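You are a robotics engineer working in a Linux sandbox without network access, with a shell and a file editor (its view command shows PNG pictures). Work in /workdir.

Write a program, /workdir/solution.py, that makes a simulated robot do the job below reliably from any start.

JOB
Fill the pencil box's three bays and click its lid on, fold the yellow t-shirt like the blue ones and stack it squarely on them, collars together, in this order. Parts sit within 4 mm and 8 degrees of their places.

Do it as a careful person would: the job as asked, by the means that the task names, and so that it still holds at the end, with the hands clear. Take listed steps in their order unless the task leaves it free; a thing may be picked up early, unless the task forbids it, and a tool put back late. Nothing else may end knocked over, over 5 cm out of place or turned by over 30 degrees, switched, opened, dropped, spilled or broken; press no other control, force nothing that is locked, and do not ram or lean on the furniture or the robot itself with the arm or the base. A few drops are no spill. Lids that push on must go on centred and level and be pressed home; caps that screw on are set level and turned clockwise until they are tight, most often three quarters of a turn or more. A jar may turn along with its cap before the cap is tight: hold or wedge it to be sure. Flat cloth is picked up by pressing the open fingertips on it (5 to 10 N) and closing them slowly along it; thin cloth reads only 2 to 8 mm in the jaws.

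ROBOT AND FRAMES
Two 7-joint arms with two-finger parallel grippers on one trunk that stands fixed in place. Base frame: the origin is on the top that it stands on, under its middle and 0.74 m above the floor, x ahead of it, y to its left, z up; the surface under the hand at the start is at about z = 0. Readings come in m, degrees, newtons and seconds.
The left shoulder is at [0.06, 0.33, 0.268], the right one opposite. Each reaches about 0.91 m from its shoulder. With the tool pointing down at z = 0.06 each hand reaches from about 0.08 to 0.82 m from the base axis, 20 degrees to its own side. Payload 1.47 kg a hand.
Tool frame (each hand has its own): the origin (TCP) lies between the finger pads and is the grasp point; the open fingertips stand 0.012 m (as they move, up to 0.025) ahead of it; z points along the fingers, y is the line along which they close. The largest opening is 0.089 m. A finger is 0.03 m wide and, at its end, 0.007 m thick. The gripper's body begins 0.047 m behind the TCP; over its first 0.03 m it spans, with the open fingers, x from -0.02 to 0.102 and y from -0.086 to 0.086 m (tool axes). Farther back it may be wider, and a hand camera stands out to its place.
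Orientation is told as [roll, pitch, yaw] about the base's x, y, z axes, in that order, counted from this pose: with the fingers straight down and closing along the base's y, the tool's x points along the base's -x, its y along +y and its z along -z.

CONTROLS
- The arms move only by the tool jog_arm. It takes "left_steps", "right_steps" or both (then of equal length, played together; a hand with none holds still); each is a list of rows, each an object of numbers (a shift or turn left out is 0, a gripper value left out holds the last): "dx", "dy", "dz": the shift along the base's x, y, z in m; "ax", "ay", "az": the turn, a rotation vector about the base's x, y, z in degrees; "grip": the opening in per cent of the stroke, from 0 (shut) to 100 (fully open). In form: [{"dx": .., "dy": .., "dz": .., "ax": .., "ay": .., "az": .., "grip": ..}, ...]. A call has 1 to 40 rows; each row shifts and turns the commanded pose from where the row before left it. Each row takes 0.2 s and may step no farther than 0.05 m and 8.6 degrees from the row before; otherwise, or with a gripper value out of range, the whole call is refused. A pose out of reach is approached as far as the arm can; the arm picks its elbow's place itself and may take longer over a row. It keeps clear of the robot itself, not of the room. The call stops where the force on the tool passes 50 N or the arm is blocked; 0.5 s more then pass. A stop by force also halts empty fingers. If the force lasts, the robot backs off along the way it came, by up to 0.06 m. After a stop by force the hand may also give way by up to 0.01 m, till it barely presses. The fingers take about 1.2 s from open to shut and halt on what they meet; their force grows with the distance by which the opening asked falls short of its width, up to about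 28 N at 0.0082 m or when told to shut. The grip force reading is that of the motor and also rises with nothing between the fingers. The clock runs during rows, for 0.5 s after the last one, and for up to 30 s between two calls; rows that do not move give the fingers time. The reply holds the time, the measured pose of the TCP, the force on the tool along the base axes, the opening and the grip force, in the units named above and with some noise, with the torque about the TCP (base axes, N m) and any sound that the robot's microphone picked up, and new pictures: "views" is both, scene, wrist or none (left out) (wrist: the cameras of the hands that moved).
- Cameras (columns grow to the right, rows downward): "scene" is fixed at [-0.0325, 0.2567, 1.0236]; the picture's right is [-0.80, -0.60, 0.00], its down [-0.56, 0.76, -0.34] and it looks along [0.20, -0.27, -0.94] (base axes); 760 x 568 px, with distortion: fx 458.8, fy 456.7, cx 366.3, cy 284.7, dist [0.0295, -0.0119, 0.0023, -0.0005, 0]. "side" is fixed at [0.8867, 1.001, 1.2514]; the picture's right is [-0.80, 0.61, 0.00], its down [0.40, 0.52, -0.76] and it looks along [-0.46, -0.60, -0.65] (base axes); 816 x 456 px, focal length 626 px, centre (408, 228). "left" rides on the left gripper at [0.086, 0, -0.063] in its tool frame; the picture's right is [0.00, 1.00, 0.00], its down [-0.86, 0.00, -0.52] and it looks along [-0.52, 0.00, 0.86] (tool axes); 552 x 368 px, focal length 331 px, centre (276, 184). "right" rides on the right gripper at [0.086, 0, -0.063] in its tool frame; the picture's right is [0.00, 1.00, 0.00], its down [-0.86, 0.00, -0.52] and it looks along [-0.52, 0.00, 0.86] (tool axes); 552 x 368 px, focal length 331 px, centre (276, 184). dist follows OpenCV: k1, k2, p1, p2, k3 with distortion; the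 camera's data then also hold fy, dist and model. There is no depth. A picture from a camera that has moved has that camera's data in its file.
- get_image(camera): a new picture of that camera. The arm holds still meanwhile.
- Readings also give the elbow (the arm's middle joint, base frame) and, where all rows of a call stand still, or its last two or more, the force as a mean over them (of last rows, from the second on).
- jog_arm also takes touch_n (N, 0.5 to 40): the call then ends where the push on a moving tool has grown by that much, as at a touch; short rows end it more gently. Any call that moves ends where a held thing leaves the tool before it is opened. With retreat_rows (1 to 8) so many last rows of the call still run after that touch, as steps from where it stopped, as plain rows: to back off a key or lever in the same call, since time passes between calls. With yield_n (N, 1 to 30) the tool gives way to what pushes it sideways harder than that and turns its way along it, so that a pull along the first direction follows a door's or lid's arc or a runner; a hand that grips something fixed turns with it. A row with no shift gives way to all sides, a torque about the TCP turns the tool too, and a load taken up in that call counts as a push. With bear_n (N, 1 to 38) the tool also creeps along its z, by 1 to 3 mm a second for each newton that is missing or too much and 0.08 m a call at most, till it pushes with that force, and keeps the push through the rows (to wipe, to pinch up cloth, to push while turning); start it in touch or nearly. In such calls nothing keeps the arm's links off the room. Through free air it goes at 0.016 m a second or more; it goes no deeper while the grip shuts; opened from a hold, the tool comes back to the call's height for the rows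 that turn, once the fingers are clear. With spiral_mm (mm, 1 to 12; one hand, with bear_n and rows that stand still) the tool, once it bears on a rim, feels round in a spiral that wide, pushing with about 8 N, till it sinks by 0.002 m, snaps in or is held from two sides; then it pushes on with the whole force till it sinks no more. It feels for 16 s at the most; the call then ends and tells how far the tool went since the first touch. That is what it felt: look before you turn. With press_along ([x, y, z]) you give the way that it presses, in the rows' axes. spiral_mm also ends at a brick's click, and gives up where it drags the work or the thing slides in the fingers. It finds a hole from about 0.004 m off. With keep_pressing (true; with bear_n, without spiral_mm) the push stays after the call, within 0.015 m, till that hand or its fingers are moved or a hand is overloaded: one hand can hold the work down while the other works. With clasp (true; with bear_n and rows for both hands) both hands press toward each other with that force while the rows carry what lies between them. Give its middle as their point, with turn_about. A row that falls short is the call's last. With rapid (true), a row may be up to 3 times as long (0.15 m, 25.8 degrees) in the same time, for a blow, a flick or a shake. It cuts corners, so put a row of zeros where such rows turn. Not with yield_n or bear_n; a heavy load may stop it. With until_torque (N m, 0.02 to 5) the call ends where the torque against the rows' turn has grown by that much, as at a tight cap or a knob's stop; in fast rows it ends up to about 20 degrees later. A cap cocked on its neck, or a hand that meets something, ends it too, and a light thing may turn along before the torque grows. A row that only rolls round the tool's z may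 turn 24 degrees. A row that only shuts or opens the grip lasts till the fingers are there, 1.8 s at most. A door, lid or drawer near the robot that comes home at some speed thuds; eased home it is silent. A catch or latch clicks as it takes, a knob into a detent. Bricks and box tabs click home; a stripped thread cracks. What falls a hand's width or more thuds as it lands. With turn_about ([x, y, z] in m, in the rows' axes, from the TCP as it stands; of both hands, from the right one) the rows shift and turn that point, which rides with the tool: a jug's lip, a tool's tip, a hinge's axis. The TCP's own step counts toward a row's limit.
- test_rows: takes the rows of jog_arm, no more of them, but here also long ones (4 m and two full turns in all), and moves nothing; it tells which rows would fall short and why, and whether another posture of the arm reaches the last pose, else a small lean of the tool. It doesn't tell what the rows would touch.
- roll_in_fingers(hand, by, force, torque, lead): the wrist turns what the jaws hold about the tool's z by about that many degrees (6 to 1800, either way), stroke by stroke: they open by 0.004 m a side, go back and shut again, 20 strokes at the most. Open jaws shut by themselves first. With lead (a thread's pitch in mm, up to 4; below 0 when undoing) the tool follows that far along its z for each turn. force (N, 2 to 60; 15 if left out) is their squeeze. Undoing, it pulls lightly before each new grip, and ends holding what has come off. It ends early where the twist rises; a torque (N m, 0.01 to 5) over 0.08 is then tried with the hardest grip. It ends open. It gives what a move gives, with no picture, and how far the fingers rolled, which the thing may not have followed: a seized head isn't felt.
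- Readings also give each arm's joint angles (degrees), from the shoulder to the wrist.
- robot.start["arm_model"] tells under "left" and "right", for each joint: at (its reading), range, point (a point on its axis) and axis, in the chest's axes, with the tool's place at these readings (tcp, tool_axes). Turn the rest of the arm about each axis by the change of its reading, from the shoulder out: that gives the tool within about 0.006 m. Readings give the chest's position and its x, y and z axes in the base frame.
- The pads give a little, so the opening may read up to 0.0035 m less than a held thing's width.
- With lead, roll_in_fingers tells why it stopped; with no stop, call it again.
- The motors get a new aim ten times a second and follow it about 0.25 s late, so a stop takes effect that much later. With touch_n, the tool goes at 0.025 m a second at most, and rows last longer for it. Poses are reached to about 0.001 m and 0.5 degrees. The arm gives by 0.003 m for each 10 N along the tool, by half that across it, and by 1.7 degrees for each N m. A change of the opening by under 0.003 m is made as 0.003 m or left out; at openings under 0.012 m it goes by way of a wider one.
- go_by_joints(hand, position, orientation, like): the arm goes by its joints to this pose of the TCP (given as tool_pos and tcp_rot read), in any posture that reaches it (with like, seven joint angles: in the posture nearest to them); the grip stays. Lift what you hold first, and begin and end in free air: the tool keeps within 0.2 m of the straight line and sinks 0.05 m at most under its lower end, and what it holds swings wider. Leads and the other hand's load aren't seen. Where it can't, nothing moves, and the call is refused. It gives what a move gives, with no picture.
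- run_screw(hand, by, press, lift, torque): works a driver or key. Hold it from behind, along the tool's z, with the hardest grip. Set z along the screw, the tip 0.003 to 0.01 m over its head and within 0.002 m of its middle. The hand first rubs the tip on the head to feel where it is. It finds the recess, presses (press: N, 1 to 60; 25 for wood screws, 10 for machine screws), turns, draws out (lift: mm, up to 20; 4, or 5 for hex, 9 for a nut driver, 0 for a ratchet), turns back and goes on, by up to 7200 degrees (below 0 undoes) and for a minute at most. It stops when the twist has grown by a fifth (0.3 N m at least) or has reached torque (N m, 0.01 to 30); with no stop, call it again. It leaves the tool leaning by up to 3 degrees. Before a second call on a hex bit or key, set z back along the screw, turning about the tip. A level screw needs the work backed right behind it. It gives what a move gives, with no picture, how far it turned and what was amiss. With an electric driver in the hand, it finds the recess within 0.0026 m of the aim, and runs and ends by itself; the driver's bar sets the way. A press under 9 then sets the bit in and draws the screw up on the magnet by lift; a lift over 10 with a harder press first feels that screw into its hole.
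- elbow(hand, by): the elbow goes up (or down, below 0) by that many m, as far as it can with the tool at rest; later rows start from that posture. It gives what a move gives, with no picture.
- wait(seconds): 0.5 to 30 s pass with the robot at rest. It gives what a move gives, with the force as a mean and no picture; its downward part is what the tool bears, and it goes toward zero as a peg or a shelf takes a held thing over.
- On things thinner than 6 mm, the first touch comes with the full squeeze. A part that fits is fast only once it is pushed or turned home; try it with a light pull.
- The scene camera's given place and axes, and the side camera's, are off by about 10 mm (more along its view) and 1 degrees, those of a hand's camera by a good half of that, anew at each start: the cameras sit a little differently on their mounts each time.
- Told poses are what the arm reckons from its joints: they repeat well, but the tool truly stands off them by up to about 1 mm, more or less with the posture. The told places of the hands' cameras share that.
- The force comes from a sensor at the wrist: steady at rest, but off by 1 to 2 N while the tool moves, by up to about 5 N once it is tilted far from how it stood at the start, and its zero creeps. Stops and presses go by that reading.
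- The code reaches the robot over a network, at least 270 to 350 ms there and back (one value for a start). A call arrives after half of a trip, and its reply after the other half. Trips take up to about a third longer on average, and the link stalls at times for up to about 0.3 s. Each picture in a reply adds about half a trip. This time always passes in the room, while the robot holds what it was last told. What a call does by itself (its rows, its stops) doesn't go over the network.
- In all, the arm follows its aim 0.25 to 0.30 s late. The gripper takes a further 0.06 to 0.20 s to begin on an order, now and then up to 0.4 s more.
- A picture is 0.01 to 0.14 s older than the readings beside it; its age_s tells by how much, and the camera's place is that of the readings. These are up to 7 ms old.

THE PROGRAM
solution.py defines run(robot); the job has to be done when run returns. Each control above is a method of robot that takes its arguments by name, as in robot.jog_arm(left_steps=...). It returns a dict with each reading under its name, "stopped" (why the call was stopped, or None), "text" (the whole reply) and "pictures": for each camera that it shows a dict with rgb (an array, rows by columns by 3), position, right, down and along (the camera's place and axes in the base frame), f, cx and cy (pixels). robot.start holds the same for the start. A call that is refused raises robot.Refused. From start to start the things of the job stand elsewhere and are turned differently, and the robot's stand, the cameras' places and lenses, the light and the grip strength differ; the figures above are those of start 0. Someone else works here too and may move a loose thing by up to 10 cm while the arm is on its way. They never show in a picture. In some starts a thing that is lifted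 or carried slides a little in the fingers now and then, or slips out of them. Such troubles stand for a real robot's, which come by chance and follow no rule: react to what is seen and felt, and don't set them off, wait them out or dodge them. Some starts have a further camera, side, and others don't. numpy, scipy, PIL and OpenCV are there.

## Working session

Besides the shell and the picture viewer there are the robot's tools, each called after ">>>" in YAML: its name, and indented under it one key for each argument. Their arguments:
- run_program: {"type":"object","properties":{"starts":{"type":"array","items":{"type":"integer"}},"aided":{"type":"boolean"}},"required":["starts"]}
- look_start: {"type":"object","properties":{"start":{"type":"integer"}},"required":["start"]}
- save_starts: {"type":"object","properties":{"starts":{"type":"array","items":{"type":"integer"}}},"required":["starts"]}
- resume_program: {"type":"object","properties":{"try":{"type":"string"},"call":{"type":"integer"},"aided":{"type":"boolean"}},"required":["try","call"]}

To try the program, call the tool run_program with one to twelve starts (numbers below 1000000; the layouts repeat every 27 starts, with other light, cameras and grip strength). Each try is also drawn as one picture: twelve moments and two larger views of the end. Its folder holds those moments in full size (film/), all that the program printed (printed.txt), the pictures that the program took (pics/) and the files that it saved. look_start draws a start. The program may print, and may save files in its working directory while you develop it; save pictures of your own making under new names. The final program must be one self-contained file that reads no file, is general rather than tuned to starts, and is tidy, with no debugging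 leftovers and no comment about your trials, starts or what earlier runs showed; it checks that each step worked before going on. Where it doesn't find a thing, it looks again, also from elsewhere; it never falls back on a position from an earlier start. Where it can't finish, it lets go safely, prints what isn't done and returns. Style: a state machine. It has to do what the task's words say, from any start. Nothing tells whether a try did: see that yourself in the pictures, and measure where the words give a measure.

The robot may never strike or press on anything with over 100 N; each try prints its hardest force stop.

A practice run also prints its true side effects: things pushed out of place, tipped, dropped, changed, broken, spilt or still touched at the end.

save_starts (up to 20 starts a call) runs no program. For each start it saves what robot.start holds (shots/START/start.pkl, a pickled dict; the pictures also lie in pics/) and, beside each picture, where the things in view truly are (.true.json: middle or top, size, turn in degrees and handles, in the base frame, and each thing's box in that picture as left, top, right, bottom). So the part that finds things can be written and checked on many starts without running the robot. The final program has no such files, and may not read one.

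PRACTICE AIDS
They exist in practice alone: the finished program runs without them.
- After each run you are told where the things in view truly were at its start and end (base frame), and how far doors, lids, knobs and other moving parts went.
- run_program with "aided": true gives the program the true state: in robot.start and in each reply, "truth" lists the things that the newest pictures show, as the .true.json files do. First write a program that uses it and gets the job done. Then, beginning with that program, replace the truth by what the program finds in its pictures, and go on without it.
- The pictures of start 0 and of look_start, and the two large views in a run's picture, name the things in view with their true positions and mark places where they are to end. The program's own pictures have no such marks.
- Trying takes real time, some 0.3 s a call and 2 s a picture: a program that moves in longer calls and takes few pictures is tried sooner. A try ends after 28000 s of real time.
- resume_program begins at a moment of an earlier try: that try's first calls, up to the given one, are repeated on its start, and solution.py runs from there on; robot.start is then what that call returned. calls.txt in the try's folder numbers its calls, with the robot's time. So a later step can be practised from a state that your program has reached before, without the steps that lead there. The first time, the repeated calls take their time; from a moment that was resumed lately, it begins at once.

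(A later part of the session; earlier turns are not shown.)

```bash
cd /workdir && tail -32 runs/012_start27/log.txt | cut -c1-170; sed -n 140,175p runs/012_start33/log.txt | cut -c1-170
```

```text
  #167 jog_arm real 2.7 (308) t=262.5  ('l', [0.2369, -0.1723, 0.0381], [0.3, 0.0, 0.1], 0.058)  
  #168 jog_arm real 3.3 (312) t=264.4  ('l', [0.2379, -0.172, 0.1075], [0.5, 0.0, -0.1], 0.058)  
  #169 jog_arm real 2.8 (315) t=266.1  ('l', [0.2895, -0.0751, 0.1068], [0.0, 0.6, -0.2], 0.058)  
  #170 jog_arm real 1.8 (316) t=267.2  ('l', [0.2895, -0.0757, 0.1078], [0.0, 0.2, -0.1], 0.058)  
  #171 jog_arm real 1.7 (318) t=268.3  ('l', [0.2905, -0.0748, 0.1077], [0.1, 0.0, -0.1], 0.058)  
  #172 jog_arm real 1.8 (320) t=269.4  ('l', [0.2903, -0.076, 0.1073], [0.1, 0.5, -0.3], 0.058)  
  #173 get_image real 1.5 (321) t=None   
AUDIT aim None new [0.5, -0.3, 0.2] old [0.6, -0.6, 0.2] new-old [-0.1, 0.3, -0.0] [0.0, 0.014] [1.0, 0.0, 1.0, 1.0, 0.8, 0.0, 0.6, 0.9, 0.0, 0.3, 1.0, 0.4]
  #174 jog_arm real 3.1 (324) t=271.4  ('l', [0.3514, -0.0157, 0.0726], [0.4, 0.0, -0.1], 0.058)  
  #175 jog_arm real 2.1 (327) t=272.5  ('l', [0.3501, -0.0162, 0.0607], [0.1, 0.2, 0.2], 0.058)  
  #176 jog_arm real 2.5 (329) t=273.6  ('l', [0.3519, -0.0162, 0.0621], [-0.1, 0.2, -0.3], 0.058)  
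  #177 jog_arm real 1.7 (331) t=274.7  ('l', [0.3499, -0.0161, 0.061], [0.1, 0.6, -0.2], 0.058)  
  #178 jog_arm real 3.8 (334) t=277.2  ('l', [0.3502, -0.0164, 0.049], [0.3, -0.2, -0.2], 0.058)  
  #179 jog_arm real 1.5 (336) t=278.3  ('l', [0.3511, -0.0155, 0.0491], [-0.1, 0.1, -0.4], 0.058)  
  #180 jog_arm real 1.6 (338) t=279.4  ('l', [0.3522, -0.0164, 0.0503], [-0.1, 0.5, -0.1], 0.058)  
  #181 jog_arm real 1.7 (339) t=280.5  ('l', [0.3501, -0.016, 0.0491], [0.2, 0.2, -0.4], 0.058)  
  #182 get_image real 1.0 (340) t=None   
AUDIT over lid [0.0, 0.0, 0.0] (0, [0.016, 0.043])
  #183 jog_arm real 5.2 (345) t=284.6 stopped in row 13 (left hand): the force on the tool changed by as much as was asked; the  ('l', [0.3507, -0.016, 0.0374], [0.4, 0.0
  #184 jog_arm real 2.4 (348) t=286.5  ('l', [0.3505, -0.0159, 0.0387], [0.1, 0.1, 0.1], 0.064)  
  #185 jog_arm real 1.8 (350) t=288.2  ('l', [0.3508, -0.0164, 0.1075], [0.3, 0.2, 0.0], 0.064)  
  #186 jog_arm real 3.0 (353) t=290.3  ('l', [0.3504, -0.0162, 0.1071], [0.5, 0.2, 0.0], 0.0)  
  #187 jog_arm real 1.4 (354) t=291.4  ('l', [0.3509, -0.0163, 0.0678], [0.2, 0.6, -0.2], 0.0)  
  #188 jog_arm real 3.2 (357) t=294.0 stopped in row 9 (left hand): the force on the tool changed by as much as was asked; the c ('l', [0.3508, -0.0165, 0.0557], [0.4, 0.
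  #189 jog_arm real 4.9 (362) t=297.0  ('l', [0.3537, -0.02, 0.0535], [-5.3, 6.1, 28.9], 0.0) ('heard', 'snap')  
  #190 jog_arm real 1.8 (364) t=298.1  ('l', [0.3534, -0.0197, 0.0539], [0.4, -0.4, 12.1], 0.0)  
  #191 jog_arm real 2.1 (366) t=299.6 stopped in row 3 (left hand): the force on the tool changed by as much as was asked; the c ('l', [0.3532, -0.0196, 0.0543], [-0.2, 1
  #192 jog_arm real 1.6 (368) t=300.9  ('l', [0.3508, -0.0159, 0.1072], [-0.1, 0.6, 0.2], 0.0)  
TOP lid left (np.float64(0.029227077276820307), False)
  #193 go_by_joints real 2.7 (370) t=303.2  ('l', [0.3639, 0.014, 0.1202], [-0.4, 0.1, 0.1], 0.0)  
  #194 jog_arm real 2.4 (373) t=305.6  ('l', [0.3644, 0.0136, 0.1198], [-0.3, 0.3, -0.1], 0.0888)  
  #195 get_image real 1.7 (374) t=None   
  #125 jog_arm real 3.0 (219) t=195.3  ('l', [0.1506, 0.0449, 0.0339], [-0.1, 0.1, 0.5], 0.0192)  
  #126 jog_arm real 2.1 (221) t=196.9  ('l', [0.15, 0.0462, 0.1101], [0.2, -0.3, -0.2], 0.0192)  
  #127 jog_arm real 2.8 (224) t=199.2  ('l', [0.2537, -0.0246, 0.1099], [0.0, 0.0, -0.2], 0.0192)  
  #128 jog_arm real 1.7 (225) t=200.3  ('l', [0.2523, -0.0244, 0.11], [-0.4, 0.0, -0.4], 0.0192)  
  #129 jog_arm real 1.5 (227) t=201.3  ('l', [0.2522, -0.0228, 0.1097], [0.0, 0.4, -0.4], 0.0192)  
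  #130 jog_arm real 1.6 (228) t=202.4  ('l', [0.2527, -0.0233, 0.1098], [-0.2, 0.5, -0.5], 0.0192)  
  #131 get_image real 1.5 (230) t=None   
AUDIT aim None new [0.5, -1.1, 0.1] old [0.2, -1.2, 0.1] new-old [0.3, 0.1, -0.0] [0.0, 0.014] [1.0, 0.0, 1.0, 1.0, 1.0, 0.0, 0.9, 1.0, 0.7, 0.1, 1.0, 0.8]
  #132 jog_arm real 2.6 (232) t=204.5 stopped in row 3 (left hand): the held thing left the tool; the commanded pose is now the  ('l', [0.3165, 0.0305, 0.0753], [-0.4, -0
  #133 jog_arm real 2.5 (235) t=205.6  ('l', [0.3174, 0.0311, 0.0517], [0.1, 0.4, -0.1], 0.0)  
  #134 jog_arm real 1.4 (236) t=206.7  ('l', [0.3174, 0.0312, 0.0516], [0.1, 0.5, -0.1], 0.0)  
  #135 jog_arm real 1.2 (238) t=207.8  ('l', [0.3176, 0.0311, 0.0516], [-0.2, 0.4, 0.1], 0.0)  
  #136 get_image real 1.2 (239) t=None   
AUDIT over highlighter [-2.0, 27.6, 0.0] (168, [0.0, 0.02])
SETBACK the highlighter is not properly in the fingers
  #137 jog_arm real 1.7 (240) t=209.5  ('l', [0.3178, 0.0317, 0.1108], [0.0, 0.0, -0.1], 0.0)  
  #138 go_by_joints real 3.0 (244) t=212.0  ('l', [0.3266, 0.0873, 0.1177], [-0.2, 0.3, -0.1], 0.0)  
  #139 jog_arm real 2.4 (246) t=214.2  ('l', [0.3266, 0.0881, 0.1176], [-0.3, 0.5, -0.4], 0.0887)  
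  #140 get_image real 1.2 (247) t=None   
  #141 go_by_joints real 2.2 (250) t=216.7  ('l', [0.1927, 0.0696, 0.1271], [0.5, -0.1, 0.1], 0.0887)  
  #142 jog_arm real 1.9 (252) t=217.8  ('l', [0.1929, 0.0695, 0.126], [0.2, -0.1, -0.2], 0.0887)  
  #143 get_image real 1.2 (253) t=None   
  #144 go_by_joints real 2.7 (256) t=220.8  ('l', [0.2707, -0.0191, 0.4077], [-0.4, 0.2, -0.1], 0.0887)  
  #145 jog_arm real 1.1 (257) t=221.9  ('l', [0.2707, -0.0192, 0.4077], [-0.4, 0.2, -0.1], 0.0887)  
  #146 get_image real 1.1 (258) t=None   
  #147 go_by_joints real 2.8 (261) t=224.9  ('l', [0.2986, 0.0624, 0.1263], [-0.2, 0.2, -0.2], 0.0887)  
  #148 jog_arm real 1.1 (262) t=226.0  ('l', [0.2988, 0.062, 0.1266], [-0.1, 0.2, -0.1], 0.0887)  
  #149 get_image real 1.1 (264) t=None   
  #150 go_by_joints real 2.5 (266) t=228.8  ('l', [0.2987, 0.0127, 0.1099], [0.0, 0.3, 0.2], 0.0887)  
  #151 jog_arm real 1.8 (268) t=229.9  ('l', [0.2976, 0.0133, 0.1097], [0.4, -0.2, 0.2], 0.0887)  
  #152 jog_arm real 1.2 (269) t=231.0  ('l', [0.2982, 0.012, 0.1098], [0.3, 0.0, 0.4], 0.0887)  
  #153 jog_arm real 1.0 (270) t=232.0  ('l', [0.2988, 0.013, 0.11], [0.2, 0.1, 0.3], 0.0887)  
  #154 get_image real 1.1 (271) t=None   
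AUDIT hover highlighter new [-3.3, 1.1, -0.2] old [-0.3, 0.7, -0.5] new-old [-3.0, 0.3, 0.3] [0.0, 0.02]
  #155 jog_arm real 2.1 (274) t=234.5  ('l', [0.2988, 0.0129, 0.1099], [0.2, 0.1, 0.4], 0.0267)  
  #156 jog_arm real 1.4 (275) t=235.7  ('l', [0.2987, 0.0133, 0.0529], [-0.1, 0.0, -0.1], 0.0267)  
```

```bash
cd /workdir && ls -la src exp tools && wc -l src/* && cat src/00_head.py src/05_things.py
```

```text
exp:
total 76
drwxr-xr-x  2 agent agent 4096 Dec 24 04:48 .
drwxr-xr-x 11 agent agent 4096 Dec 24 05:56 ..
-rw-r--r--  1 agent agent 3557 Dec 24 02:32 c1.py
-rw-r--r--  1 agent agent 2491 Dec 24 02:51 c2.py
-rw-r--r--  1 agent agent 2383 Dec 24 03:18 c3.py
-rw-r--r--  1 agent agent 1495 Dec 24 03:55 c4.py
-rw-r--r--  1 agent agent 2145 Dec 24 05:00 c5.py
-rw-r--r--  1 agent agent 1781 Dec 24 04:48 cb.py
-rw-r--r--  1 agent agent 2910 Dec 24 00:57 cl.py
-rw-r--r--  1 agent agent 3006 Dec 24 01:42 dev.py
-rw-r--r--  1 agent agent 1048 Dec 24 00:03 e1.py
-rw-r--r--  1 agent agent  610 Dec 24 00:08 e2.py
-rw-r--r--  1 agent agent 1458 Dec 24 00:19 e3.py
-rw-r--r--  1 agent agent 2858 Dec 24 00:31 e4.py
-rw-r--r--  1 agent agent 5630 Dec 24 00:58 e5.py
-rw-r--r--  1 agent agent 2803 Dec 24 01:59 e6.py
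-rw-r--r--  1 agent agent 2260 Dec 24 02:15 e7.py
-rw-r--r--  1 agent agent 1814 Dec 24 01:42 p1.py

src:
total 128
drwxr-xr-x  2 agent agent  4096 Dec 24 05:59 .
drwxr-xr-x 11 agent agent  4096 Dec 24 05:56 ..
-rw-r--r--  1 agent agent  2878 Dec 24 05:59 00_head.py
-rw-r--r--  1 agent agent  2806 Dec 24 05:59 05_things.py
-rw-r--r--  1 agent agent  5639 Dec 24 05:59 10_view.py
-rw-r--r--  1 agent agent 26225 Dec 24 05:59 20_arm.py
-rw-r--r--  1 agent agent  2969 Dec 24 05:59 22_look.py
-rw-r--r--  1 agent agent  8741 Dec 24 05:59 25_stroke.py
-rw-r--r--  1 agent agent  3192 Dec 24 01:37 30_room.py
-rw-r--r--  1 agent agent  6270 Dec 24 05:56 32_box.py
-rw-r--r--  1 agent agent  2358 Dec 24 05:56 34_items.py
-rw-r--r--  1 agent agent 16691 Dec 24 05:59 40_desk.py
-rw-r--r--  1 agent agent  4781 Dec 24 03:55 50_shape.py
-rw-r--r--  1 agent agent  2862 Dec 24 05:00 55_folds.py
-rw-r--r--  1 agent agent  9465 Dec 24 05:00 60_laundry.py

tools:
total 88
drwxr-xr-x  3 agent agent 4096 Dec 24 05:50 .
drwxr-xr-x 11 agent agent 4096 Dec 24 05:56 ..
drwxr-xr-x  2 agent agent 4096 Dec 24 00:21 __pycache__
-rw-r--r--  1 agent agent  177 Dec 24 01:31 calls.py
-rw-r--r--  1 agent agent 1548 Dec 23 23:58 cam.py
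-rw-r--r--  1 agent agent  923 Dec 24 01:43 env.py
-rwxr-xr-x  1 agent agent  335 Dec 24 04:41 lg.sh
-rw-r--r--  1 agent agent 1847 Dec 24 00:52 looks.py
-rw-r--r--  1 agent agent  615 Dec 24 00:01 m.py
-rw-r--r--  1 agent agent  362 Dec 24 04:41 mid.py
-rw-r--r--  1 agent agent 2326 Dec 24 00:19 mock.py
-rw-r--r--  1 agent agent 1864 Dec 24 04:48 mock2.py
-rw-r--r--  1 agent agent  402 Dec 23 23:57 mont.py
-rw-r--r--  1 agent agent 1417 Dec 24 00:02 nulltest.py
-rw-r--r--  1 agent agent  768 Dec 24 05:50 onpile.py
-rwxr-xr-x  1 agent agent  269 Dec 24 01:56 pic.sh
-rw-r--r--  1 agent agent  951 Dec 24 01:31 pinch.py
-rw-r--r--  1 agent agent  857 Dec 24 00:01 room.py
-rw-r--r--  1 agent agent  378 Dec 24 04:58 routes.py
-rw-r--r--  1 agent agent 1205 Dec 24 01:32 shots.py
-rw-r--r--  1 agent agent 1201 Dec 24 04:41 stage.py
-rw-r--r--  1 agent agent 1280 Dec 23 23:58 summ.py
   97 src/00_head.py
   49 src/05_things.py
  108 src/10_view.py
  509 src/20_arm.py
   57 src/22_look.py
  175 src/25_stroke.py
   62 src/30_room.py
  123 src/32_box.py
   53 src/34_items.py
  328 src/40_desk.py
   84 src/50_shape.py
   49 src/55_folds.py
  188 src/60_laundry.py
 1882 total
"""Fill and close the pencil box, then fold the yellow t-shirt and stack it on the blue ones."""
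from collections import Counter
from copy import copy
from functools import cached_property
from itertools import product

import cv2
import numpy as np
from scipy import ndimage, optimize
from scipy.spatial.transform import Rotation

HANDS = ("left", "right")
UP = np.array([0.0, 0.0, 1.0])


class Setback(Exception):
    """A step did not work out; the state machine decides what follows."""


class Refusal(Setback):
    """A move cannot be made, and nothing moved."""


# ---------------------------------------------------------------- geometry

def unit(v):
    v = np.asarray(v, float)
    return v / max(np.linalg.norm(v), 1e-12)


def heading(angle):
    return np.array([np.cos(angle), np.sin(angle)])


def angle_of(v):
    return float(np.arctan2(v[1], v[0]))


def wrap(angle, period=2 * np.pi):
    return (angle + period / 2) % period - period / 2


def turn2(angle):
    c, s = np.cos(angle), np.sin(angle)
    return np.array([[c, -s], [s, c]])


def turn3(vector):
    return Rotation.from_rotvec(vector).as_matrix()


def at_height(xy, z):
    xy = np.asarray(xy, float)[..., :2]
    return np.concatenate([xy, np.broadcast_to(z, xy.shape[:-1])[..., None]], -1)


def tool_axes(camera_side, lean=(0.0, 0.0)):
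    """Fingers down, the camera toward the angle camera_side, the fingertips tipped toward lean (radians)."""
    down = turn3(np.multiply.outer(camera_side, UP)) @ np.diag([1.0, -1.0, -1.0])
    return turn3(np.cross(at_height(lean, 0.0), UP)) @ down


def twist(start, end):
    """The rotation vector from one set of axes to another."""
    return Rotation.from_matrix(end @ np.swapaxes(start, -1, -2)).as_rotvec()


def steps_between(start, end, step, turn_step):
    shift = np.linalg.norm(end[0] - start[0], axis=-1).max()
    turn = np.linalg.norm(twist(start[1], end[1]), axis=-1).max()
    return int(max(1, np.ceil(shift / step), np.ceil(turn / turn_step)))


def between(start, end, count):
    """Evenly spaced poses after start, up to and including end."""
    turn = twist(start[1], end[1])
    return [(start[0] + (end[0] - start[0]) * f, turn3(turn * f) @ start[1]) for f in np.arange(1, count + 1) / count]


def segment_distance(points, a, b):
    a, b = np.asarray(a, float), np.asarray(b, float)
    f = np.clip((points - a) @ (b - a) / max((b - a) @ (b - a), 1e-12), 0, 1)
    return np.linalg.norm(points - a - f[..., None] * (b - a), axis=-1)


class Place:
    """A position and a heading on the table."""

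    def __init__(self, xy, angle):
        self.xy = np.array(xy[:2], float)
        self.angle = float(angle)

    def out(self, local):
        return self.xy + np.asarray(local, float) @ turn2(self.angle).T

    def into(self, points):
        return (np.asarray(points, float)[..., :2] - self.xy) @ turn2(self.angle)


# ---------------------------------------------------------------- the things of the job

class Item:
    """A rigid thing: its size, the stretch along it that has its colour, the middles of its plain ends, and how it is held."""

    def __init__(self, name, colour, size, band, ends, grip_height, rounding=0.001):
        self.name, self.colour, self.band, self.ends, self.grip_height = name, colour, band, ends, grip_height
        (self.length, self.width, self.height), self.rounding = size, rounding
        self.span, self.turn, self.most_lean = self.width, 0.0, np.radians(27)

    def awkward_grips(self):
        """The same item as it may be held in a tight corner: low, with a steep lean, and also by its ends."""
        for span, turn in ((self.width, 0.0), (self.length, np.pi / 2)):
            if span < 0.08:
                twin = copy(self)
                twin.span, twin.turn, twin.most_lean, twin.grip_height = span, turn, np.radians(51), 0.003
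                yield twin

    def footprint(self, place):
        return place.out(np.array([(-1, -1), (1, -1), (1, 1), (-1, 1)]) * [self.length / 2, self.width / 2])

    def distance(self, place, points):
        return np.linalg.norm(np.maximum(np.abs(place.into(points)) - [self.length / 2, self.width / 2], 0), axis=-1)

    def coloured_outline(self, place, ground, eye):
        """Points round both ends of the coloured stretch, as far as they face the eye."""
        normals = heading(np.radians(np.arange(2.5, 360, 5))).T
        core = np.array([self.width, self.height]) / 2 - self.rounding
        section = np.sign(normals) * core + normals * self.rounding + (0, ground + self.height / 2)
        along, across = place.into(eye)
        facing = (((across, eye[2]) - section) * normals).sum(1) > 0
        points = np.array([(x, *point) for x in self.band
                           for point in section[facing | (abs(x) >= self.length / 2 and along / x > 1)]])
        return at_height(place.out(points[:, :2]), points[:, 2])


ITEMS = [Item("eraser", "green", (0.042, 0.019, 0.016), (-0.012, 0.012), [-0.0165, 0.0165], 0.009),
         Item("glue stick", "glue", (0.075, 0.019, 0.019), (-0.0375, 0.0155), [0.027], 0.0062, 0.0095),
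         Item("highlighter", "pink", (0.122, 0.019, 0.016), (-0.061, 0.0255), [0.044], 0.0098)]
LID = Item("lid", "teal", (0.141, 0.058, 0.026), (-0.0705, 0.0705), [], 0.011)
BOARD_SIZE, BOARD_HEIGHT = 0.17, 0.006

# The pencil box in its own frame: its heights, and each bay as (least x, least y, greatest x, greatest y).
RIM_HEIGHT, FLOOR_HEIGHT, CLOSED_HEIGHT = 0.014, 0.003, 0.029
BOX_HALF = np.array([0.0675, 0.0262])
BAYS = {"highlighter": (-0.0628, 0.0016, 0.0628, 0.0224), "eraser": (0.0184, -0.0224, 0.0628, -0.0016),
        "glue stick": (-0.0628, -0.0224, 0.0143, -0.0016)}
```

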